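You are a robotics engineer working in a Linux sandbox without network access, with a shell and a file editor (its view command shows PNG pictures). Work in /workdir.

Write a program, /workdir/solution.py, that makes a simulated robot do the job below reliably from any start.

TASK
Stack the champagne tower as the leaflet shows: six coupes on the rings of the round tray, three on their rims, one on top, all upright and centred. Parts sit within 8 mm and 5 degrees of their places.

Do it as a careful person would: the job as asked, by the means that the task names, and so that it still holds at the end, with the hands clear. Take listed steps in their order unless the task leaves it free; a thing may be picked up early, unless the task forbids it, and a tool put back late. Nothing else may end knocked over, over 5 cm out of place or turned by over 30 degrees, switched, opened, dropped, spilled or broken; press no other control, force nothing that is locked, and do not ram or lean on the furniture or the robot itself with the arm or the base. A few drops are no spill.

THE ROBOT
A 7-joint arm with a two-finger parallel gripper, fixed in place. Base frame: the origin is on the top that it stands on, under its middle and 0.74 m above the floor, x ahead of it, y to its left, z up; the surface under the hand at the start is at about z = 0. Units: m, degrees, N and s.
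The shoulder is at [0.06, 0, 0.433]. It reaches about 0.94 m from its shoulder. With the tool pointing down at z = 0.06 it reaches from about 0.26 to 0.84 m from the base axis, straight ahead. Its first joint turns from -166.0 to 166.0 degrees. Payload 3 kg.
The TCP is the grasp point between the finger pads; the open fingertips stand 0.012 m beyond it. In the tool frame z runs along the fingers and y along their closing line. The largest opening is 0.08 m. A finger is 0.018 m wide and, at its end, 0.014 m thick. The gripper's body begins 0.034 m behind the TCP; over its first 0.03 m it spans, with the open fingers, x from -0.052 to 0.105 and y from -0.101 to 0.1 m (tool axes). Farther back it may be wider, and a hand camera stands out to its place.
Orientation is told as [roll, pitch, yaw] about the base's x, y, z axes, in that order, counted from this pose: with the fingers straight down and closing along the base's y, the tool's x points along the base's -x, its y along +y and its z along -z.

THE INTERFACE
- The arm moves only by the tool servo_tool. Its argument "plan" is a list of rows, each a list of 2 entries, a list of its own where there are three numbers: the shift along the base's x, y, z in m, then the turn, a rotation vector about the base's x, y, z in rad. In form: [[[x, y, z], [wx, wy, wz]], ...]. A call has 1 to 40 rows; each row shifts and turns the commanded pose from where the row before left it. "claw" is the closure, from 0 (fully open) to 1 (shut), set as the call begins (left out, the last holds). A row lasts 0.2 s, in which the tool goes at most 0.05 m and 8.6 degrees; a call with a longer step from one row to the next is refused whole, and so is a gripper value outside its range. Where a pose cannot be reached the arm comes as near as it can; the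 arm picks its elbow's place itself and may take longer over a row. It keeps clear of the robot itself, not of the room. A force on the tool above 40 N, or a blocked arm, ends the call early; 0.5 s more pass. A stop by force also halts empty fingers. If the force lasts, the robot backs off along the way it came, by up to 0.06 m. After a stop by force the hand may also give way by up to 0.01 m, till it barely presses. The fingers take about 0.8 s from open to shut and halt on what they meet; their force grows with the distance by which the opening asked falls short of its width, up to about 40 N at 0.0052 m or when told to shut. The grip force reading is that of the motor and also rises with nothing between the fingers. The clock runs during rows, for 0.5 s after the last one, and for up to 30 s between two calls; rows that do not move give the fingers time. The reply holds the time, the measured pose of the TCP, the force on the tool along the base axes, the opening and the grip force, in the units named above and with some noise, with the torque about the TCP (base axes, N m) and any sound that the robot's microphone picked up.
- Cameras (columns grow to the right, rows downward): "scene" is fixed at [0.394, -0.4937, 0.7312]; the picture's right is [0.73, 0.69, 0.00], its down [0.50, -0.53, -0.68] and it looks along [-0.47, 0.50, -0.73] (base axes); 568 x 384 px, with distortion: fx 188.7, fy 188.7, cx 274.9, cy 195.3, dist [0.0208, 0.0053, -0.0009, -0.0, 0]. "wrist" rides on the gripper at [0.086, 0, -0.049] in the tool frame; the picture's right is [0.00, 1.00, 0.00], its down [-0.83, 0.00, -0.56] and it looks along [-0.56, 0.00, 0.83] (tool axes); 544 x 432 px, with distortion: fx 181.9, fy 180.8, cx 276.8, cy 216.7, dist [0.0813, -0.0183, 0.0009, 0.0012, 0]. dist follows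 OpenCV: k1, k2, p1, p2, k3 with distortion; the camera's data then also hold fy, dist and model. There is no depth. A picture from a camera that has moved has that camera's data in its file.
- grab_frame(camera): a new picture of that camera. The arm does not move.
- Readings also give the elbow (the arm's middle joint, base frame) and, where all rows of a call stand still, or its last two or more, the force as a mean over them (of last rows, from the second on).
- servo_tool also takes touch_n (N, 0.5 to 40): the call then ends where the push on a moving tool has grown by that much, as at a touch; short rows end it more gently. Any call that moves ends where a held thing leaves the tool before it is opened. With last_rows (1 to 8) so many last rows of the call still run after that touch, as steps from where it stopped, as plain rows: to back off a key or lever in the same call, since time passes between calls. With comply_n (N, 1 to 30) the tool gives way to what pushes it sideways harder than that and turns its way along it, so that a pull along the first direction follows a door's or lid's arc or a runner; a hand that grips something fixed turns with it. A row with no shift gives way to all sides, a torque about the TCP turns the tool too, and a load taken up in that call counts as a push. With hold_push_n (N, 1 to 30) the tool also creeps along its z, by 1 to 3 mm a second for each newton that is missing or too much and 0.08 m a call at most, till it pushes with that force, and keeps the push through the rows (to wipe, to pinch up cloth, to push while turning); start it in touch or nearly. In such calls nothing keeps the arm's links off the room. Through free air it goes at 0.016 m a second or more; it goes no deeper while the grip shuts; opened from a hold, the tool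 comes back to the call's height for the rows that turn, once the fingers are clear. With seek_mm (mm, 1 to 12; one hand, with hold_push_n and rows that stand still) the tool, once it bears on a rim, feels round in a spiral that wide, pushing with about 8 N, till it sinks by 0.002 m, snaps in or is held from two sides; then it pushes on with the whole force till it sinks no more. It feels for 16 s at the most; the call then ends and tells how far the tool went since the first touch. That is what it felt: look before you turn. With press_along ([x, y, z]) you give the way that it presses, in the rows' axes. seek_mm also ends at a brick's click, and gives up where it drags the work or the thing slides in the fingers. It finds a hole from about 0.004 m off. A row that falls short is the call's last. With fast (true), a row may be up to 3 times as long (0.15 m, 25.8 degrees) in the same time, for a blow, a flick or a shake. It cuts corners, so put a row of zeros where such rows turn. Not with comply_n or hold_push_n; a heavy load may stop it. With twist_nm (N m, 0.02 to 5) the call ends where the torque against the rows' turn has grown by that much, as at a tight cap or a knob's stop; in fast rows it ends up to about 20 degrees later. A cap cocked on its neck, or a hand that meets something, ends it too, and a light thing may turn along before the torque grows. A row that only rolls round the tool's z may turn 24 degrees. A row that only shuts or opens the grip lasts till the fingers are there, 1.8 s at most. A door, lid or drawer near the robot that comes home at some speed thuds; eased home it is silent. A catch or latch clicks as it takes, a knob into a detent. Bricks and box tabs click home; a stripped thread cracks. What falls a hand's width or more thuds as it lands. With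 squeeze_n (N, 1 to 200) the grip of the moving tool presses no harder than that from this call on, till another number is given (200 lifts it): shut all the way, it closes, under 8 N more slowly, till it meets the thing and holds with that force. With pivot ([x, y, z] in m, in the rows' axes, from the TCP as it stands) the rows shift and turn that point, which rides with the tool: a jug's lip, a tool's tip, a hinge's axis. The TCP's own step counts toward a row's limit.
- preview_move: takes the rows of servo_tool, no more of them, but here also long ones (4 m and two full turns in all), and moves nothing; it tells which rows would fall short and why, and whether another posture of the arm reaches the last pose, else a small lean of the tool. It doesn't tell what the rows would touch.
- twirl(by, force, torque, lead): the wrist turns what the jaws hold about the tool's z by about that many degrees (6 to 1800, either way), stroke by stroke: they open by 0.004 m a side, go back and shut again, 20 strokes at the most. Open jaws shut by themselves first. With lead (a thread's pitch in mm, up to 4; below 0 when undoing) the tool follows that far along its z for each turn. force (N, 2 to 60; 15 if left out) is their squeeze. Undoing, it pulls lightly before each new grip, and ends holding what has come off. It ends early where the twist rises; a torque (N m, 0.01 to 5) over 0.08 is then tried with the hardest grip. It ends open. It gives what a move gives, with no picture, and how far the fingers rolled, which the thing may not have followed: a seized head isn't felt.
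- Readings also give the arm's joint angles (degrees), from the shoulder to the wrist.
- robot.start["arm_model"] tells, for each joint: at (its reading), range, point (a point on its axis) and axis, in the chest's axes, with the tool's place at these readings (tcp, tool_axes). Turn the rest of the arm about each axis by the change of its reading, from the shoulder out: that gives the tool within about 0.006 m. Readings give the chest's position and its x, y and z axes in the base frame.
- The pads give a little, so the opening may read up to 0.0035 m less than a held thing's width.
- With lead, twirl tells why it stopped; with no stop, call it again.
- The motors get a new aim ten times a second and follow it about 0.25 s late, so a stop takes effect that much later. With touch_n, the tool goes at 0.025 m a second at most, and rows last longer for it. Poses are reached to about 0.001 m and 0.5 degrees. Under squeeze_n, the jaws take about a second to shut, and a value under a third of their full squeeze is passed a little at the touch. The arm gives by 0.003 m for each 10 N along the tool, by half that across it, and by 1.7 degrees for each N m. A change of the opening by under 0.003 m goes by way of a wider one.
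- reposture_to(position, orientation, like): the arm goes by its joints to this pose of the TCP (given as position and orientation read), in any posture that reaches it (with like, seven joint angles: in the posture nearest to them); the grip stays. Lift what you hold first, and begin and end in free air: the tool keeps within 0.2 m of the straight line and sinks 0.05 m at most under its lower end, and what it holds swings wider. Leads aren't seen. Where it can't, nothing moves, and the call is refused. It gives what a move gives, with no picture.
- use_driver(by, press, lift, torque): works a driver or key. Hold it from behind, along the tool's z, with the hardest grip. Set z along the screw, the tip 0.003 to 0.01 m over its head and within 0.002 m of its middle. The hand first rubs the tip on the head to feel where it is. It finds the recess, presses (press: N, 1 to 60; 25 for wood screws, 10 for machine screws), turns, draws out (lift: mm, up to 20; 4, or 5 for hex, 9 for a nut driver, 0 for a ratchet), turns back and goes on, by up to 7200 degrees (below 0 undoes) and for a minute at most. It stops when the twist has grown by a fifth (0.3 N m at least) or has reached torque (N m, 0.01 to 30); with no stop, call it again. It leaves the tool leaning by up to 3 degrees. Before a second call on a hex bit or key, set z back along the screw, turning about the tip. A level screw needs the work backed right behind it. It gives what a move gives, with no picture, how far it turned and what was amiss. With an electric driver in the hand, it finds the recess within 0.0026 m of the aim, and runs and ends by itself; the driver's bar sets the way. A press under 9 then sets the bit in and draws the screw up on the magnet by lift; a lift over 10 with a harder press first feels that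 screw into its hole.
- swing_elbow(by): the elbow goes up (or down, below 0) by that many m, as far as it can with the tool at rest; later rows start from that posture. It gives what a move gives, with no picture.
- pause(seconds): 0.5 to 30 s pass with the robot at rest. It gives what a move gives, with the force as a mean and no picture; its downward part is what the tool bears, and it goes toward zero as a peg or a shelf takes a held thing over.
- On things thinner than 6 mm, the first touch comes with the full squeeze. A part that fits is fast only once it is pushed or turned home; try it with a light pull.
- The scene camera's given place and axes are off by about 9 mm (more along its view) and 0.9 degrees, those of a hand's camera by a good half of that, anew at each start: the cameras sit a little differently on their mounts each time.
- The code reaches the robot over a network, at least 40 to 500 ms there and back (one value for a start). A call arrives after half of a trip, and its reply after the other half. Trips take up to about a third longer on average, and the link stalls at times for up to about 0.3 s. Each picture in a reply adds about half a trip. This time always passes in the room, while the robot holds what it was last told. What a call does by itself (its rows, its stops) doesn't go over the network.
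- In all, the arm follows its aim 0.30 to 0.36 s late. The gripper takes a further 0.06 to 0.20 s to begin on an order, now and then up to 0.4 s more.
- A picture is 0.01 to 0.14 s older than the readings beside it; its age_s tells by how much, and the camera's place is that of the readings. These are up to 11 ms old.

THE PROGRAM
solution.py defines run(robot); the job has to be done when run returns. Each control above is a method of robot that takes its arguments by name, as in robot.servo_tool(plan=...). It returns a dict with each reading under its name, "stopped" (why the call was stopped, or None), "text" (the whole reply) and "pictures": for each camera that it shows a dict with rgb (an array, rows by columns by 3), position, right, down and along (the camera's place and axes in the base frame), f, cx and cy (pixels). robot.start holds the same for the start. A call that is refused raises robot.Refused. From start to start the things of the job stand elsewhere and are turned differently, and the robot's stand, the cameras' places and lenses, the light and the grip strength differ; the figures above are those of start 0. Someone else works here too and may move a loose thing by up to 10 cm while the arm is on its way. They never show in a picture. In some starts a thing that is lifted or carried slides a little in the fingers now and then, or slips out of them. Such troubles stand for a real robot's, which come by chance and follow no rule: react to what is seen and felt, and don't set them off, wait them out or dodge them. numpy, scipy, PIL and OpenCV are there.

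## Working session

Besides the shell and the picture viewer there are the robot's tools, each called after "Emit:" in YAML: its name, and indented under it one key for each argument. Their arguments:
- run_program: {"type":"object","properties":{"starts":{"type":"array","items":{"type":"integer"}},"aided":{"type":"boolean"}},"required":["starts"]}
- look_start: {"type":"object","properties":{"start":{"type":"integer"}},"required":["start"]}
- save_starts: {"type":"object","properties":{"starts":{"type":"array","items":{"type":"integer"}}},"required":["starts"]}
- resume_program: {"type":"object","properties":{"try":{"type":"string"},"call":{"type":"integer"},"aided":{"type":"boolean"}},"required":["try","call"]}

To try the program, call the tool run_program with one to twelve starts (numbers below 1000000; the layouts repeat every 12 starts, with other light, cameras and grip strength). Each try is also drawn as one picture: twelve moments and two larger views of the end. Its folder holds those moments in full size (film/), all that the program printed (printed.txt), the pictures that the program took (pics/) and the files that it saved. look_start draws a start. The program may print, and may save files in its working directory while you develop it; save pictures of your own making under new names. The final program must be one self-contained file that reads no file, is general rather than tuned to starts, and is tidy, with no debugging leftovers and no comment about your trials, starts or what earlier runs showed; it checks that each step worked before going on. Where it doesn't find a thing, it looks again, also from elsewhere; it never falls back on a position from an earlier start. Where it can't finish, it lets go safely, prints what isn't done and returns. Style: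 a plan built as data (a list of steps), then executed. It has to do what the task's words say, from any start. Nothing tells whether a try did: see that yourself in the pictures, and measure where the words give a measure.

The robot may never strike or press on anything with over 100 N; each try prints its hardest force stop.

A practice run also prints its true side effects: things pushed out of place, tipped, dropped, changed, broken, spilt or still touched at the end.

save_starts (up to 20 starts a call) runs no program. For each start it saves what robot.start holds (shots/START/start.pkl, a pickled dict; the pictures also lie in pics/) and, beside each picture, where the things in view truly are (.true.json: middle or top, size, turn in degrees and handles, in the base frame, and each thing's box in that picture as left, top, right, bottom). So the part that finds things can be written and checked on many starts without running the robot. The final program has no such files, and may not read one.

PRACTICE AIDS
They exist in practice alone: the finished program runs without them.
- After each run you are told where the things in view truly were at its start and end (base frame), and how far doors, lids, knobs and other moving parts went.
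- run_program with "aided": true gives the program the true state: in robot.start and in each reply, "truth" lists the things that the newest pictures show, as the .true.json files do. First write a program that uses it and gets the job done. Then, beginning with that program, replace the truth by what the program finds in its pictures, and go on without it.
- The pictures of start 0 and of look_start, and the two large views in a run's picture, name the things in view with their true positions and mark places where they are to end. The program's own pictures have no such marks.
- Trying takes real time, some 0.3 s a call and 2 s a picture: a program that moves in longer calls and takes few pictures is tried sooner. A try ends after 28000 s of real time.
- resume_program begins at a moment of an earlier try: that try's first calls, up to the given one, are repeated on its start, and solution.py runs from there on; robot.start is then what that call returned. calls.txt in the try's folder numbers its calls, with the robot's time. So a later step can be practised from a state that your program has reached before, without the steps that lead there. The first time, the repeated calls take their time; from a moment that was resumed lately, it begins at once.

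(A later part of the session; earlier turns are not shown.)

Emit:
run_program:
  starts: [60,61,62,63,64,65,66,67,68,69,70,71]
  aided: true

```text
start 60: the program ran to its end; ended at 1854 s after 653 calls; force stops 0; side effects: none; picture: runs/026_start60/film.png
truly, at the start (base frame, m): tower tray middle [0.299, -0.039, 0.008], turned -84.0 degrees; champagne coupe middle [0.226, 0.185, 0.045], turned -90.0 degrees; champagne coupe middle [0.326, 0.196, 0.045], turned -96.0 degrees; champagne coupe middle [0.43, 0.185, 0.045], turned -90.0 degrees; champagne coupe middle [0.25, 0.311, 0.045], turned -105.0 degrees; champagne coupe middle [0.406, 0.309, 0.045], turned -96.0 degrees; champagne coupe middle [0.155, -0.277, 0.045], turned -89.0 degrees; champagne coupe middle [0.279, -0.27, 0.045], turned -80.0 degrees; champagne coupe middle [0.43, -0.265, 0.045], turned -90.0 degrees; champagne coupe middle [0.226, -0.374, 0.045], turned -90.0 degrees; champagne coupe middle [0.43, -0.372, 0.045], turned -86.0 degrees; leaflet middle [0.582, -0.04, 0.133], turned -90.0 degrees; gin miniature middle [0.415, -0.565, 0.051], turned -90.0 degrees
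truly, at the end (base frame, m): tower tray middle [0.299, -0.039, 0.008], turned -84.0 degrees; champagne coupe middle [0.249, -0.045, 0.14], turned -124.0 degrees; champagne coupe middle [0.338, 0.05, 0.05], turned -115.0 degrees; champagne coupe middle [0.269, 0.0, 0.05], turned -24.0 degrees; champagne coupe middle [0.266, 0.062, 0.057], turned 155.0 degrees; champagne coupe middle [0.32, 0.006, 0.14], turned -73.0 degrees; champagne coupe middle [0.278, -0.084, 0.05], turned 9.0 degrees; champagne coupe middle [0.2, -0.047, 0.05], turned -112.0 degrees; champagne coupe middle [0.348, -0.037, 0.05], turned 6.0 degrees; champagne coupe middle [0.326, -0.081, 0.14], turned -83.0 degrees; champagne coupe middle [0.356, -0.121, 0.05], turned 4.0 degrees
Setback: injected fall
Setback: no coupe for the next place is in reach
Setback: no coupe for the next place is in reach
Setback: no coupe for the next place is in reach
Setback: no coupe for the next place is in reach
Setback: no coupe for the next place is in reach
Setback: no coupe for the next place is in reach
Setback: no coupe for the next place is in reach
Setback: no coupe for the next place is in reach
Setback: no coupe for the next place is in reach
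Setback: no coupe for the next place is in reach
Setback: no coupe for the next place is in reach
Setback: no coupe for the next place is in reach
Not done: no coupe stands well at these places (tier, number): [(2, 0)]

start 61: the program ran to its end; ended at 982 s after 579 calls; force stops 0; side effects: none; picture: runs/026_start61/film.png
truly, at the start (base frame, m): tower tray middle [0.476, -0.311, 0.008], turned -180.0 degrees; champagne coupe middle [0.555, -0.096, 0.045], turned -157.0 degrees; champagne coupe middle [0.686, -0.31, 0.045], turned -174.0 degrees; champagne coupe middle [0.686, -0.416, 0.045], turned -178.0 degrees; champagne coupe middle [0.749, -0.207, 0.045], turned 173.0 degrees; champagne coupe middle [0.819, -0.422, 0.045], turned -167.0 degrees; champagne coupe middle [0.233, -0.161, 0.045], turned 162.0 degrees; champagne coupe middle [0.229, -0.305, 0.045], turned -170.0 degrees; champagne coupe middle [0.234, -0.426, 0.045], turned -177.0 degrees; champagne coupe middle [0.092, -0.261, 0.045], turned 148.0 degrees; champagne coupe middle [0.082, -0.391, 0.045], turned -169.0 degrees; leaflet middle [0.46, -0.582, 0.133], turned 180.0 degrees; gold-rimmed flute middle [-0.055, -0.315, 0.072], turned -180.0 degrees; gin miniature middle [-0.065, -0.415, 0.051], turned 180.0 degrees
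truly, at the end (base frame, m): tower tray middle [0.476, -0.311, 0.008], turned -180.0 degrees; champagne coupe middle [0.475, -0.213, 0.05], turned -172.0 degrees; champagne coupe middle [0.475, -0.262, 0.14], turned -103.0 degrees; champagne coupe middle [0.517, -0.288, 0.05], turned 130.0 degrees; champagne coupe middle [0.432, -0.288, 0.05], turned 152.0 degrees; champagne coupe middle [0.476, -0.314, 0.23], turned 69.0 degrees; champagne coupe middle [0.516, -0.335, 0.14], turned -176.0 degrees; champagne coupe middle [0.559, -0.362, 0.05], turned -179.0 degrees; champagne coupe middle [0.477, -0.362, 0.05], turned 170.0 degrees; champagne coupe middle [0.43, -0.336, 0.14], turned 148.0 degrees; champagne coupe middle [0.39, -0.361, 0.05], turned 118.0 degrees; leaflet middle [0.46, -0.582, 0.133], turned 180.0 degrees
Setback: injected fall
Setback: the coupe slid in the fingers
The tower stands.

start 62: the program ran to its end; ended at 575 s after 333 calls; force stops 0; side effects: none; picture: runs/026_start62/film.png
truly, at the start (base frame, m): tower tray middle [0.463, -0.306, 0.008], turned -175.0 degrees; champagne coupe middle [0.698, -0.154, 0.045], turned 170.0 degrees; champagne coupe middle [0.683, -0.315, 0.045], turned 174.0 degrees; champagne coupe middle [0.691, -0.42, 0.045], turned 177.0 degrees; champagne coupe middle [0.828, -0.201, 0.045], turned 161.0 degrees; champagne coupe middle [0.81, -0.325, 0.045], turned -159.0 degrees; champagne coupe middle [0.231, -0.194, 0.045], turned 178.0 degrees; champagne coupe middle [0.229, -0.304, 0.045], turned -169.0 degrees; champagne coupe middle [0.235, -0.43, 0.045], turned 180.0 degrees; champagne coupe middle [0.109, -0.273, 0.045], turned 177.0 degrees; champagne coupe middle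 [0.107, -0.446, 0.045], turned 157.0 degrees; leaflet middle [0.46, -0.582, 0.133], turned 180.0 degrees
truly, at the end (base frame, m): tower tray middle [0.463, -0.306, 0.008], turned -175.0 degrees; champagne coupe middle [0.504, -0.278, 0.05], turned -138.0 degrees; champagne coupe middle [0.418, -0.285, 0.05], turned -151.0 degrees; champagne coupe middle [0.467, -0.357, 0.05], turned -117.0 degrees; champagne coupe middle [0.552, -0.347, 0.05], turned 64.0 degrees; champagne coupe middle [0.508, -0.327, 0.14], turned 75.0 degrees; champagne coupe middle [0.459, -0.256, 0.14], turned 165.0 degrees; champagne coupe middle [0.456, -0.206, 0.05], turned -92.0 degrees; champagne coupe middle [0.383, -0.361, 0.05], turned 150.0 degrees; champagne coupe middle [0.462, -0.305, 0.23], turned -82.0 degrees; champagne coupe middle [0.422, -0.334, 0.14], turned 151.0 degrees; leaflet middle [0.46, -0.582, 0.133], turned 180.0 degrees
Setback: stopped in row 10: the held thing left the tool; the commanded pose is now the m
Setback: injected fall
The tower stands.

start 63: the program ran to its end; ended at 1691 s after 595 calls; force stops 0; side effects: none; picture: runs/026_start63/film.png
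truly, at the start (base frame, m): tower tray middle [0.547, 0.103, 0.008], turned -137.0 degrees; champagne coupe middle [0.628, 0.324, 0.045], turned -125.0 degrees; champagne coupe middle [0.711, 0.258, 0.045], turned -135.0 degrees; champagne coupe middle [0.78, 0.193, 0.045], turned -137.0 degrees; champagne coupe middle [0.709, 0.426, 0.045], turned -102.0 degrees; champagne coupe middle [0.835, 0.33, 0.045], turned -113.0 degrees; champagne coupe middle [0.257, 0.048, 0.045], turned -106.0 degrees; champagne coupe middle [0.387, -0.049, 0.045], turned -145.0 degrees; champagne coupe middle [0.461, -0.117, 0.045], turned -135.0 degrees; champagne coupe middle [0.255, -0.116, 0.045], turned -127.0 degrees; champagne coupe middle [0.379, -0.234, 0.045], turned -123.0 degrees
truly, at the end (base frame, m): tower tray middle [0.547, 0.103, 0.008], turned -137.0 degrees; champagne coupe middle [0.478, 0.173, 0.05], turned -133.0 degrees; champagne coupe middle [0.556, 0.151, 0.05], turned -177.0 degrees; champagne coupe middle [0.579, 0.068, 0.05], turned 136.0 degrees; champagne coupe middle [0.642, 0.129, 0.05], turned 166.0 degrees; champagne coupe middle [0.71, 0.103, 0.056], turned 36.0 degrees; champagne coupe middle [0.594, 0.115, 0.14], turned -115.0 degrees; champagne coupe middle [0.499, 0.09, 0.05], turned -90.0 degrees; champagne coupe middle [0.519, 0.007, 0.05], turned -149.0 degrees; champagne coupe middle [0.533, 0.056, 0.14], turned -127.0 degrees; champagne coupe middle [0.51, 0.14, 0.14], turned -63.0 degrees
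Setback: injected fall
Setback: no coupe for the next place is in reach
Setback: no coupe for the next place is in reach
Setback: no coupe for the next place is in reach
Setback: no coupe for the next place is in reach
Setback: no coupe for the next place is in reach
Setback: no coupe for the next place is in reach
Setback: no coupe for the next place is in reach
Setback: no coupe for the next place is in reach
Setback: no coupe for the next place is in reach
Setback: no coupe for the next place is in reach
Setback: no coupe for the next place is in reach
Setback: no coupe for the next place is in reach
Not done: no coupe stands well at these places (tier, number): [(2, 0)]

start 64: the program ran to its end; ended at 446 s after 255 calls; force stops 0; side effects: none; picture: runs/026_start64/film.png
truly, at the start (base frame, m): tower tray middle [0.552, 0.108, 0.008], turned -137.0 degrees; champagne coupe middle [0.636, 0.337, 0.045], turned -138.0 degrees; champagne coupe middle [0.723, 0.26, 0.045], turned -131.0 degrees; champagne coupe middle [0.787, 0.185, 0.045], turned -134.0 degrees; champagne coupe middle [0.71, 0.447, 0.045], turned -145.0 degrees; champagne coupe middle [0.823, 0.376, 0.045], turned -132.0 degrees; champagne coupe middle [0.27, 0.031, 0.045], turned -134.0 degrees; champagne coupe middle [0.364, -0.035, 0.045], turned -132.0 degrees; champagne coupe middle [0.453, -0.116, 0.045], turned -152.0 degrees; champagne coupe middle [0.275, -0.112, 0.045], turned -123.0 degrees; champagne coupe middle [0.383, -0.228, 0.045], turned -114.0 degrees; leaflet middle [0.737, -0.086, 0.133], turned -135.0 degrees
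truly, at the end (base frame, m): tower tray middle [0.552, 0.108, 0.008], turned -137.0 degrees; champagne coupe middle [0.486, 0.179, 0.05], turned -146.0 degrees; champagne coupe middle [0.567, 0.155, 0.05], turned -175.0 degrees; champagne coupe middle [0.584, 0.071, 0.05], turned 137.0 degrees; champagne coupe middle [0.648, 0.129, 0.05], turned 117.0 degrees; champagne coupe middle [0.55, 0.111, 0.23], turned 88.0 degrees; champagne coupe middle [0.601, 0.118, 0.14], turned -148.0 degrees; champagne coupe middle [0.504, 0.095, 0.05], turned -66.0 degrees; champagne coupe middle [0.522, 0.013, 0.05], turned 170.0 degrees; champagne coupe middle [0.536, 0.059, 0.14], turned -100.0 degrees; champagne coupe middle [0.518, 0.144, 0.14], turned -50.0 degrees; leaflet middle [0.737, -0.086, 0.133], turned -135.0 degrees
Setback: injected fall
The tower stands.

start 65: the program ran to its end; ended at 1179 s after 691 calls; force stops 0; side effects: none; picture: runs/026_start65/film.png
truly, at the start (base frame, m): tower tray middle [0.467, -0.295, 0.008], turned -179.0 degrees; champagne coupe middle [0.679, -0.188, 0.045], turned -175.0 degrees; champagne coupe middle [0.687, -0.332, 0.045], turned 177.0 degrees; champagne coupe middle [0.685, -0.43, 0.045], turned 180.0 degrees; champagne coupe middle [0.806, -0.218, 0.045], turned -146.0 degrees; champagne coupe middle [0.803, -0.389, 0.045], turned -175.0 degrees; champagne coupe middle [0.215, -0.145, 0.045], turned 164.0 degrees; champagne coupe middle [0.245, -0.326, 0.045], turned 161.0 degrees; champagne coupe middle [0.235, -0.43, 0.045], turned 180.0 degrees; champagne coupe middle [0.112, -0.263, 0.045], turned -175.0 degrees; champagne coupe middle [0.096, -0.371, 0.045], turned 174.0 degrees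; gin miniature middle [-0.065, -0.415, 0.051], turned 180.0 degrees; gold-rimmed flute middle [-0.055, -0.315, 0.072], turned -180.0 degrees; leaflet middle [0.46, -0.582, 0.133], turned 180.0 degrees
truly, at the end (base frame, m): tower tray middle [0.467, -0.295, 0.008], turned -179.0 degrees; champagne coupe middle [0.466, -0.194, 0.05], turned 179.0 degrees; champagne coupe middle [0.508, -0.27, 0.05], turned 101.0 degrees; champagne coupe middle [0.423, -0.321, 0.14], turned -114.0 degrees; champagne coupe middle [0.51, -0.319, 0.14], turned 51.0 degrees; champagne coupe middle [0.467, -0.296, 0.23], turned 179.0 degrees; champagne coupe middle [0.552, -0.343, 0.05], turned 70.0 degrees; champagne coupe middle [0.381, -0.346, 0.05], turned 136.0 degrees; champagne coupe middle [0.465, -0.246, 0.14], turned -100.0 degrees; champagne coupe middle [0.422, -0.271, 0.05], turned 137.0 degrees
Setback: the coupe is no longer where it was
Setback: stopped in row 8: the held thing left the tool; the commanded pose is now the me
Setback: injected fall
Setback: stopped in row 6: the force on the tool changed by as much as was asked; the com
Setback: stopped in row 14: the held thing left the tool; the commanded pose is now the m
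Setback: a coupe of the tower is off its mark
The tower stands.

start 66: the program ran to its end; ended at 494 s after 308 calls; force stops 0; side effects: none; picture: runs/026_start66/film.png
truly, at the start (base frame, m): tower tray middle [0.458, -0.308, 0.008], turned -178.0 degrees; champagne coupe middle [0.686, -0.183, 0.045], turned -171.0 degrees; champagne coupe middle [0.681, -0.324, 0.045], turned -166.0 degrees; champagne coupe middle [0.677, -0.428, 0.045], turned -177.0 degrees; champagne coupe middle [0.829, -0.2, 0.045], turned 162.0 degrees; champagne coupe middle [0.846, -0.326, 0.045], turned 171.0 degrees; champagne coupe middle [0.227, -0.221, 0.045], turned 177.0 degrees; champagne coupe middle [0.246, -0.329, 0.045], turned 179.0 degrees; champagne coupe middle [0.245, -0.429, 0.045], turned -179.0 degrees; champagne coupe middle [0.1, -0.261, 0.045], turned -168.0 degrees; champagne coupe middle [0.094, -0.384, 0.045], turned -164.0 degrees; leaflet middle [0.46, -0.582, 0.133], turned 180.0 degrees
truly, at the end (base frame, m): tower tray middle [0.458, -0.308, 0.008], turned -178.0 degrees; champagne coupe middle [0.453, -0.208, 0.05], turned -178.0 degrees; champagne coupe middle [0.5, -0.281, 0.05], turned 120.0 degrees; champagne coupe middle [0.46, -0.358, 0.05], turned 108.0 degrees; champagne coupe middle [0.545, -0.35, 0.05], turned 67.0 degrees; champagne coupe middle [0.457, -0.307, 0.23], turned 40.0 degrees; champagne coupe middle [0.458, -0.258, 0.14], turned -145.0 degrees; champagne coupe middle [0.374, -0.36, 0.05], turned 157.0 degrees; champagne coupe middle [0.414, -0.283, 0.05], turned -149.0 degrees; champagne coupe middle [0.503, -0.331, 0.14], turned -115.0 degrees; champagne coupe middle [0.415, -0.335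, 0.14], turned -157.0 degrees; leaflet middle [0.46, -0.582, 0.133], turned 180.0 degrees
Setback: injected fall
The tower stands.

start 67: the program ran to its end; ended at 1024 s after 492 calls; force stops 0; side effects: none; picture: runs/026_start67/film.png
truly, at the start (base frame, m): tower tray middle [0.288, -0.043, 0.008], turned -94.0 degrees; champagne coupe middle [0.223, 0.185, 0.045], turned -86.0 degrees; champagne coupe middle [0.324, 0.192, 0.045], turned -86.0 degrees; champagne coupe middle [0.421, 0.189, 0.045], turned -92.0 degrees; champagne coupe middle [0.252, 0.334, 0.045], turned -93.0 degrees; champagne coupe middle [0.423, 0.302, 0.045], turned -110.0 degrees; champagne coupe middle [0.185, -0.269, 0.045], turned -85.0 degrees; champagne coupe middle [0.316, -0.272, 0.045], turned -98.0 degrees; champagne coupe middle [0.423, -0.274, 0.045], turned -87.0 degrees; champagne coupe middle [0.208, -0.411, 0.045], turned -92.0 degrees; champagne coupe middle [0.429, -0.382, 0.045], turned -105.0 degrees; leaflet middle [0.582, -0.04, 0.133], turned -90.0 degrees
truly, at the end (base frame, m): tower tray middle [0.288, -0.043, 0.008], turned -94.0 degrees; champagne coupe middle [0.237, -0.04, 0.14], turned -131.0 degrees; champagne coupe middle [0.342, 0.039, 0.05], turned -68.0 degrees; champagne coupe middle [0.265, 0.0, 0.05], turned -34.0 degrees; champagne coupe middle [0.336, -0.047, 0.05], turned -126.0 degrees; champagne coupe middle [0.315, -0.001, 0.14], turned -100.0 degrees; champagne coupe middle [0.189, -0.036, 0.05], turned -114.0 degrees; champagne coupe middle [0.26, -0.084, 0.05], turned 17.0 degrees; champagne coupe middle [0.332, -0.132, 0.05], turned -26.0 degrees; champagne coupe middle [0.286, -0.042, 0.23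], turned -102.0 degrees; champagne coupe middle [0.31, -0.087, 0.14], turned 14.0 degrees; leaflet middle [0.582, -0.04, 0.133], turned -90.0 degrees
Setback: injected fall
Setback: the coupe slid in the fingers
Setback: the coupe slid in the fingers
The tower stands.

start 68: the program ran to its end; ended at 736 s after 424 calls; force stops 0; side effects: none; picture: runs/026_start68/film.png
truly, at the start (base frame, m): tower tray middle [0.534, 0.117, 0.008], turned -129.0 degrees; champagne coupe middle [0.584, 0.393, 0.045], turned -131.0 degrees; champagne coupe middle [0.725, 0.257, 0.045], turned -128.0 degrees; champagne coupe middle [0.788, 0.18, 0.045], turned -135.0 degrees; champagne coupe middle [0.705, 0.454, 0.045], turned -137.0 degrees; champagne coupe middle [0.877, 0.245, 0.045], turned -148.0 degrees; champagne coupe middle [0.288, 0.036, 0.045], turned -139.0 degrees; champagne coupe middle [0.366, -0.048, 0.045], turned -134.0 degrees; champagne coupe middle [0.456, -0.119, 0.045], turned -137.0 degrees; champagne coupe middle [0.254, -0.098, 0.045], turned -144.0 degrees; champagne coupe middle [0.362, -0.197, 0.045], turned -158.0 degrees; gin miniature middle [0.247, -0.339, 0.051], turned -135.0 degrees; gold-rimmed flute middle [0.184, -0.262, 0.072], turned -135.0 degrees; champagne piccolo middle [0.184, -0.403, 0.095], turned -135.0 degrees; leaflet middle [0.734, -0.088, 0.133], turned -135.0 degrees
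truly, at the end (base frame, m): tower tray middle [0.534, 0.117, 0.008], turned -129.0 degrees; champagne coupe middle [0.459, 0.178, 0.05], turned -147.0 degrees; champagne coupe middle [0.543, 0.164, 0.05], turned 164.0 degrees; champagne coupe middle [0.572, 0.085, 0.05], turned 150.0 degrees; champagne coupe middle [0.627, 0.15, 0.05], turned 132.0 degrees; champagne coupe middle [0.535, 0.115, 0.23], turned 96.0 degrees; champagne coupe middle [0.525, 0.067, 0.14], turned 171.0 degrees; champagne coupe middle [0.495, 0.148, 0.14], turned 161.0 degrees; champagne coupe middle [0.489, 0.097, 0.05], turned -130.0 degrees; champagne coupe middle [0.581, 0.133, 0.14], turned -76.0 degrees; champagne coupe middle [0.517, 0.018, 0.05], turned 123.0 degrees; leaflet middle [0.734, -0.088, 0.133], turned -135.0 degrees
Setback: injected fall
The tower stands.

start 69: the program ran to its end; ended at 527 s after 274 calls; force stops 0; side effects: none; picture: runs/026_start69/film.png
truly, at the start (base frame, m): tower tray middle [0.457, -0.305, 0.008], turned 179.0 degrees; champagne coupe middle [0.667, -0.207, 0.045], turned -175.0 degrees; champagne coupe middle [0.68, -0.32, 0.045], turned 170.0 degrees; champagne coupe middle [0.692, -0.426, 0.045], turned 179.0 degrees; champagne coupe middle [0.819, -0.203, 0.045], turned -172.0 degrees; champagne coupe middle [0.824, -0.403, 0.045], turned -169.0 degrees; champagne coupe middle [0.236, -0.217, 0.045], turned 175.0 degrees; champagne coupe middle [0.233, -0.329, 0.045], turned 180.0 degrees; champagne coupe middle [0.239, -0.429, 0.045], turned -180.0 degrees; champagne coupe middle [0.09, -0.253, 0.045], turned 155.0 degrees; champagne coupe middle [0.12, -0.381, 0.045], turned -148.0 degrees
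truly, at the end (base frame, m): tower tray middle [0.457, -0.305, 0.008], turned 179.0 degrees; champagne coupe middle [0.458, -0.207, 0.05], turned 179.0 degrees; champagne coupe middle [0.456, -0.355, 0.05], turned -121.0 degrees; champagne coupe middle [0.541, -0.355, 0.05], turned 99.0 degrees; champagne coupe middle [0.456, -0.305, 0.23], turned 60.0 degrees; champagne coupe middle [0.456, -0.255, 0.14], turned -156.0 degrees; champagne coupe middle [0.371, -0.354, 0.05], turned 141.0 degrees; champagne coupe middle [0.414, -0.28, 0.05], turned -158.0 degrees; champagne coupe middle [0.499, -0.329, 0.14], turned -137.0 degrees; champagne coupe middle [0.413, -0.329, 0.14], turned -145.0 degrees; leaflet middle [0.46, -0.582, 0.133], turned 180.0 degrees
Setback: injected fall
The tower stands.

start 70: the program ran to its end; ended at 558 s after 323 calls; force stops 0; side effects: none; picture: runs/026_start70/film.png
truly, at the start (base frame, m): tower tray middle [0.454, -0.308, 0.008], turned 177.0 degrees; champagne coupe middle [0.68, -0.153, 0.045], turned 162.0 degrees; champagne coupe middle [0.691, -0.318, 0.045], turned -173.0 degrees; champagne coupe middle [0.679, -0.426, 0.045], turned 177.0 degrees; champagne coupe middle [0.831, -0.244, 0.045], turned 169.0 degrees; champagne coupe middle [0.801, -0.361, 0.045], turned 172.0 degrees; champagne coupe middle [0.209, -0.157, 0.045], turned 177.0 degrees; champagne coupe middle [0.236, -0.329, 0.045], turned -171.0 degrees; champagne coupe middle [0.235, -0.43, 0.045], turned 180.0 degrees; champagne coupe middle [0.102, -0.254, 0.045], turned 167.0 degrees; champagne coupe middle [0.091, -0.427, 0.045], turned 165.0 degrees; gin miniature middle [-0.065, -0.415, 0.051], turned 180.0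 degrees; gold-rimmed flute middle [-0.055, -0.315, 0.072], turned -180.0 degrees; champagne piccolo middle [-0.155, -0.415, 0.095], turned 180.0 degrees; lemon spiral middle [-0.092, -0.21, 0.013], turned -90.0 degrees; garnish dish middle [-0.12, -0.21, 0.005], turned -180.0 degrees
truly, at the end (base frame, m): tower tray middle [0.454, -0.308, 0.008], turned 177.0 degrees; champagne coupe middle [0.46, -0.21, 0.05], turned 148.0 degrees; champagne coupe middle [0.497, -0.286, 0.05], turned 160.0 degrees; champagne coupe middle [0.451, -0.357, 0.05], turned -131.0 degrees; champagne coupe middle [0.536, -0.361, 0.05], turned 60.0 degrees; champagne coupe middle [0.496, -0.335, 0.14], turned 54.0 degrees; champagne coupe middle [0.453, -0.307, 0.23], turned 139.0 degrees; champagne coupe middle [0.412, -0.281, 0.05], turned -127.0 degrees; champagne coupe middle [0.366, -0.351, 0.05], turned 144.0 degrees; champagne coupe middle [0.407, -0.332, 0.14], turned 173.0 degrees; champagne coupe middle [0.457, -0.258, 0.14], turned -132.0 degrees; leaflet middle [0.46, -0.582, 0.133], turned 180.0 degrees
Setback: the coupe is no longer where it was
Setback: injected fall
The tower stands.

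start 71: the program ran to its end; ended at 621 s after 336 calls; force stops 0; side effects: none; picture: runs/026_start71/film.png
truly, at the start (base frame, m): tower tray middle [0.307, -0.057, 0.008], turned -91.0 degrees; champagne coupe middle [0.21, 0.18, 0.045], turned -90.0 degrees; champagne coupe middle [0.312, 0.159, 0.045], turned -100.0 degrees; champagne coupe middle [0.423, 0.157, 0.045], turned -81.0 degrees; champagne coupe middle [0.248, 0.3, 0.045], turned -71.0 degrees; champagne coupe middle [0.466, 0.309, 0.045], turned -100.0 degrees; champagne coupe middle [0.201, -0.27, 0.045], turned -99.0 degrees; champagne coupe middle [0.32, -0.265, 0.045], turned -90.0 degrees; champagne coupe middle [0.426, -0.271, 0.045], turned -85.0 degrees; champagne coupe middle [0.266, -0.375, 0.045], turned -90.0 degrees; champagne coupe middle [0.404, -0.385, 0.045], turned -96.0 degrees; gold-rimmed flute middle [0.315, -0.555, 0.072], turned -90.0 degrees; gin miniature middle [0.415, -0.565, 0.051], turned -90.0 degrees; champagne piccolo middle [0.415, -0.655, 0.095], turned -90.0 degrees; gold-rimmed flute middle [0.315, -0.655, 0.072], turned -90.0 degrees; lemon spiral middle [0.21, -0.592, 0.013], turned 0.0 degrees
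truly, at the end (base frame, m): tower tray middle [0.307, -0.057, 0.008], turned -91.0 degrees; champagne coupe middle [0.256, -0.057, 0.14], turned -127.0 degrees; champagne coupe middle [0.357, 0.026, 0.05], turned -108.0 degrees; champagne coupe middle [0.283, -0.015, 0.05], turned -43.0 degrees; champagne coupe middle [0.331, -0.101, 0.14], turned -147.0 degrees; champagne coupe middle [0.305, -0.058, 0.23], turned -63.0 degrees; champagne coupe middle [0.206, -0.057, 0.05], turned 37.0 degrees; champagne coupe middle [0.279, -0.099, 0.05], turned -163.0 degrees; champagne coupe middle [0.355, -0.057, 0.05], turned -135.0 degrees; champagne coupe middle [0.331, -0.014, 0.14], turned -20.0 degrees; champagne coupe middle [0.354, -0.14, 0.05], turned -120.0 degrees; leaflet middle [0.582, -0.04, 0.133], turned -90.0 degrees
Setback: injected fall
The tower stands.
```

```bash
cd /workdir && for s in 60 63; do echo "== $s"; awk '/INJECT fall/{f=1} f' runs/026_start$s/log.txt | grep -E "SETBACK|INJECT|NEW (champagne coupe|tower)|fallen|CHOOSE" | cut -c1-150 | head -14; done; echo == 65;  grep -E "SETBACK|INJECT|NEW champagne coupe.* [1-9][0-9]$|TEXT" runs/026_start65/log.txt | grep -v "swing_elbow out of reach" | cut -c1-190; python3 - <<'E'
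from PIL import Image
import glob
W=Image.new('RGB',(1088,432))
for k,s in enumerate((60,63)):
    P=sorted(glob.glob(f'/workdir/runs/026_start{s}/pics/*_wrist.png'))
    W.paste(Image.open(P[-11]).convert('RGB').crop((136,20,408,236)).resize((544,432),Image.LANCZOS),(544*k,0))
W.save('/tmp/v.png')
E
```

```text
== 60
#194 INJECT fall 8 [0.3547 0.0568 0.1627]
#197 SETBACK injected fall (0.3485 -0.0146 0.2509) 0.0003
#202  NEW champagne coupe (0.352 0.049 0.05) 0
#202  NEW champagne coupe (0.281 0.062 0.057) 173
#208 fallen 0.2844 [0.2857 0.0479 0.1405] -64.26 13.07
#218 fallen 0.3207 [0.2848 0.0511 0.1419] -60.22 9.062
#227 fallen 0.338 [0.2843 0.0506 0.1418] -65.1 9.441
#228 CHOOSE (0 0.3518 [0.3518 0.0484 0.005 ] [0.3382 0.0499 0.005 ] 0 [ 0.3 14.7 0.1 -10. 0. -44.7] [ 0.3 14.9 0.1 -10. 0. -52.4]) 60
#238  NEW champagne coupe (0.275 0.062 0.057) 173
#240  NEW champagne coupe (0.267 0.062 0.057) 173
#253 fallen 0.3122 [0.2715 0.0396 0.1362] -74.54 23.95
#262 fallen 0.3496 [0.2743 0.054 0.1425] -18.46 9.334
#272 fallen 0.3646 [0.2679 0.0491 0.1422] -83.26 9.268
#273 CHOOSE (0 1.298 [0.4045 0.3102 0. ] [0.3183 0.0056 0.095 ] 0.2304 [ 0.4 37.9 0.1 10.2 11.8 -29.4] [ 0.3 -5.8 0.2 10.2 11.8 36.8]) 120
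== 63
#214 INJECT fall 9 [0.6352 0.1306 0.1626]
#217 SETBACK injected fall (0.5997 0.1507 0.249) 0
#221  NEW champagne coupe (0.556 0.151 0.05) 0
#221  NEW champagne coupe (0.642 0.129 0.05) 0
#221  NEW champagne coupe (0.71 0.103 0.056) 159
#227 fallen 0.3494 [0.715 0.1056 0.0584] 165.3 116.3
#235 fallen 0.3681 [0.6632 0.1185 0.1098] 167.2 110.3
#243 fallen 0.3639 [0.6664 0.1202 0.1108] 165.9 105.4
#244 CHOOSE (0 2.769 [0.2567 0.0465 0. ] [0.5952 0.114 0.095 ] 1.638 [ 0.2 23.6 0.1 -11.7 31.5 -26.9] [ 0.6 15.8 0.2 -11.7 31.5 -26.6]) 60
#274 fallen 0.3662 [0.6669 0.0991 0.1001] -175.9 111.6
#282 fallen 0.3683 [0.6549 0.1112 0.1279] 173.5 98.41
#291 fallen 0.3737 [0.6514 0.0917 0.1169] -172.2 111.8
#291 SETBACK no coupe for the next place is in reach (0.2674 0.2551 0.3788) 0.0219
#301 fallen 0.4011 [0.7024 0.1 0.0585] 43.89 20.21
== 65
#106 SETBACK the coupe is no longer where it was (0.6382 -0.429 0.1304) 0.0224
#150  TEXT servo_tool stopped in row 8: the held thing left the tool; the commanded pose is now the measured one (0.3259 -0.4173 0.1164) 0.0002 (-58.7 29.4 1.3 131.5 -21.1 25.6 50.3)
#150 SETBACK stopped in row 8: the held thing left the tool; the commanded pose is now the measured one (0.3259 -0.4173 0.1164) 0.0002
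#170 INJECT fall 7 [ 0.3636 -0.4115 0.1233]
#173 SETBACK injected fall (0.3766 -0.4348 0.2071) 0
#177  NEW champagne coupe (0.322 -0.372 0.038) 87
#189 SETBACK stopped in row 6: the force on the tool changed by as much as was asked; the commanded pose now lies on the row's line, as far along as the tool got (0.3826 -0.2907 0.1007) 0.02
#208  NEW champagne coupe (0.317 -0.369 0.038) 88
#424  TEXT servo_tool stopped in row 14: the held thing left the tool; the commanded pose is now the measured one (0.464 -0.36 0.2078) 0 (-36.2 20 -6.4 129.3 24.7 31.3 -11)
#424 SETBACK stopped in row 14: the held thing left the tool; the commanded pose is now the measured one (0.464 -0.36 0.2078) 0
#428  NEW champagne coupe (0.37 -0.387 0.037) 82
#575 SETBACK a coupe of the tower is off its mark (0.5021 -0.2116 0.3792) 0.0228
```

View /tmp/v.png

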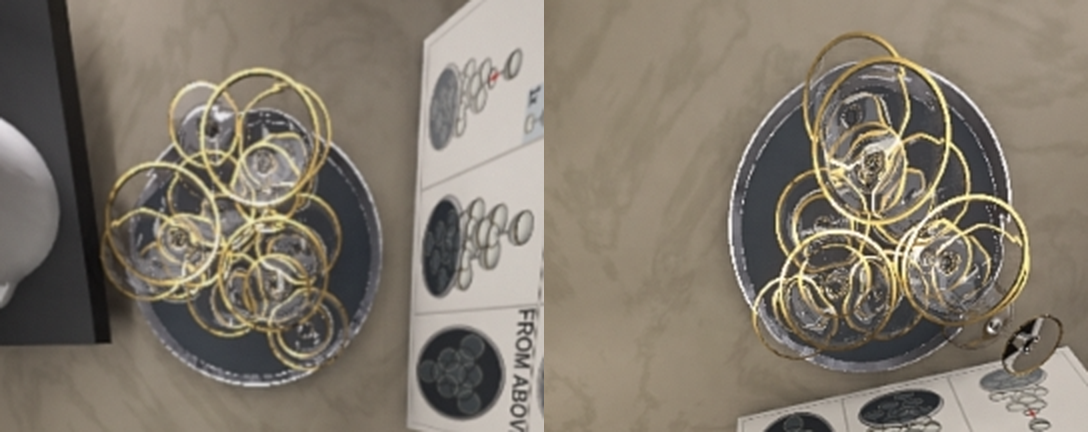

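```bash
cd /workdir; ls; ls dev; wc -l dev/p*.py; cat dev/mk.sh
```

```text
dev
dev_backup_ctx3
dev_backup_ctx5
pics
runs
shots
solution.py
start0
a.png
cache_013_start24.pkl
cache_013_start25.pkl
cache_013_start26.pkl
cache_013_start27.pkl
cache_013_start28.pkl
cache_013_start29.pkl
cache_013_start31.pkl
cache_013_start35.pkl
cache_014_start1.pkl
cache_014_start3.pkl
cache_018_start0.pkl
cache_018_start10.pkl
cache_018_start2.pkl
cache_018_start5.pkl
cache_018_start7.pkl
cache_018_start8.pkl
cache_021_start1.pkl
cache_021_start12.pkl
cache_021_start4.pkl
cache_021_start5.pkl
cache_022_start50.pkl
cache_022_start53.pkl
cache_022_start54.pkl
cache_022_start56.pkl
cache_022_start57.pkl
cam.py
cases_0.pkl
cases_1.pkl
cases_10.pkl
cases_11.pkl
cases_2.pkl
cases_3.pkl
cases_4.pkl
cases_5.pkl
cases_6.pkl
cases_7.pkl
cases_8.pkl
cases_9.pkl
devtail.py
feat.py
fk.py
lay.py
lib0.py
main.py
maps.png
mk.sh
o1.txt
o2.txt
old
ov.py
p1.py
p2.py
p2b.py
p3.py
p4.py
p5.py
sc.png
seed.py
slides.py
strays.pkl
strip.py
sum.py
t1.py
t10.py
t11.py
t12.py
t13.py
t14.py
t15.py
t16.py
t17.py
t18.py
t19.py
t2.py
t20.py
t21.py
t22.py
t23.py
t24.py
t25.py
t26.py
t3.py
t4.py
t5.py
t6.py
t7.py
t8.py
t9.py
v12.pkl
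v13.pkl
v15.pkl
v16.pkl
v18.pkl
v19.pkl
v20.pkl
v22.pkl
v23.pkl
wr.png
  107 dev/p1.py
  343 dev/p2.py
   31 dev/p2b.py
  428 dev/p3.py
  113 dev/p4.py
  310 dev/p5.py
 1332 total
#!/bin/bash
cd /workdir/dev; cat p1.py p2.py p2b.py p3.py p4.py p5.py > main.py
if [ "$1" = final ]; then python3 strip.py main.py > ../solution.py; else (cat main.py; echo "INJECT = ${1:-None}"; cat devtail.py) > ../solution.py; fi
python3 -c "import ast;ast.parse(open('../solution.py').read())"
```

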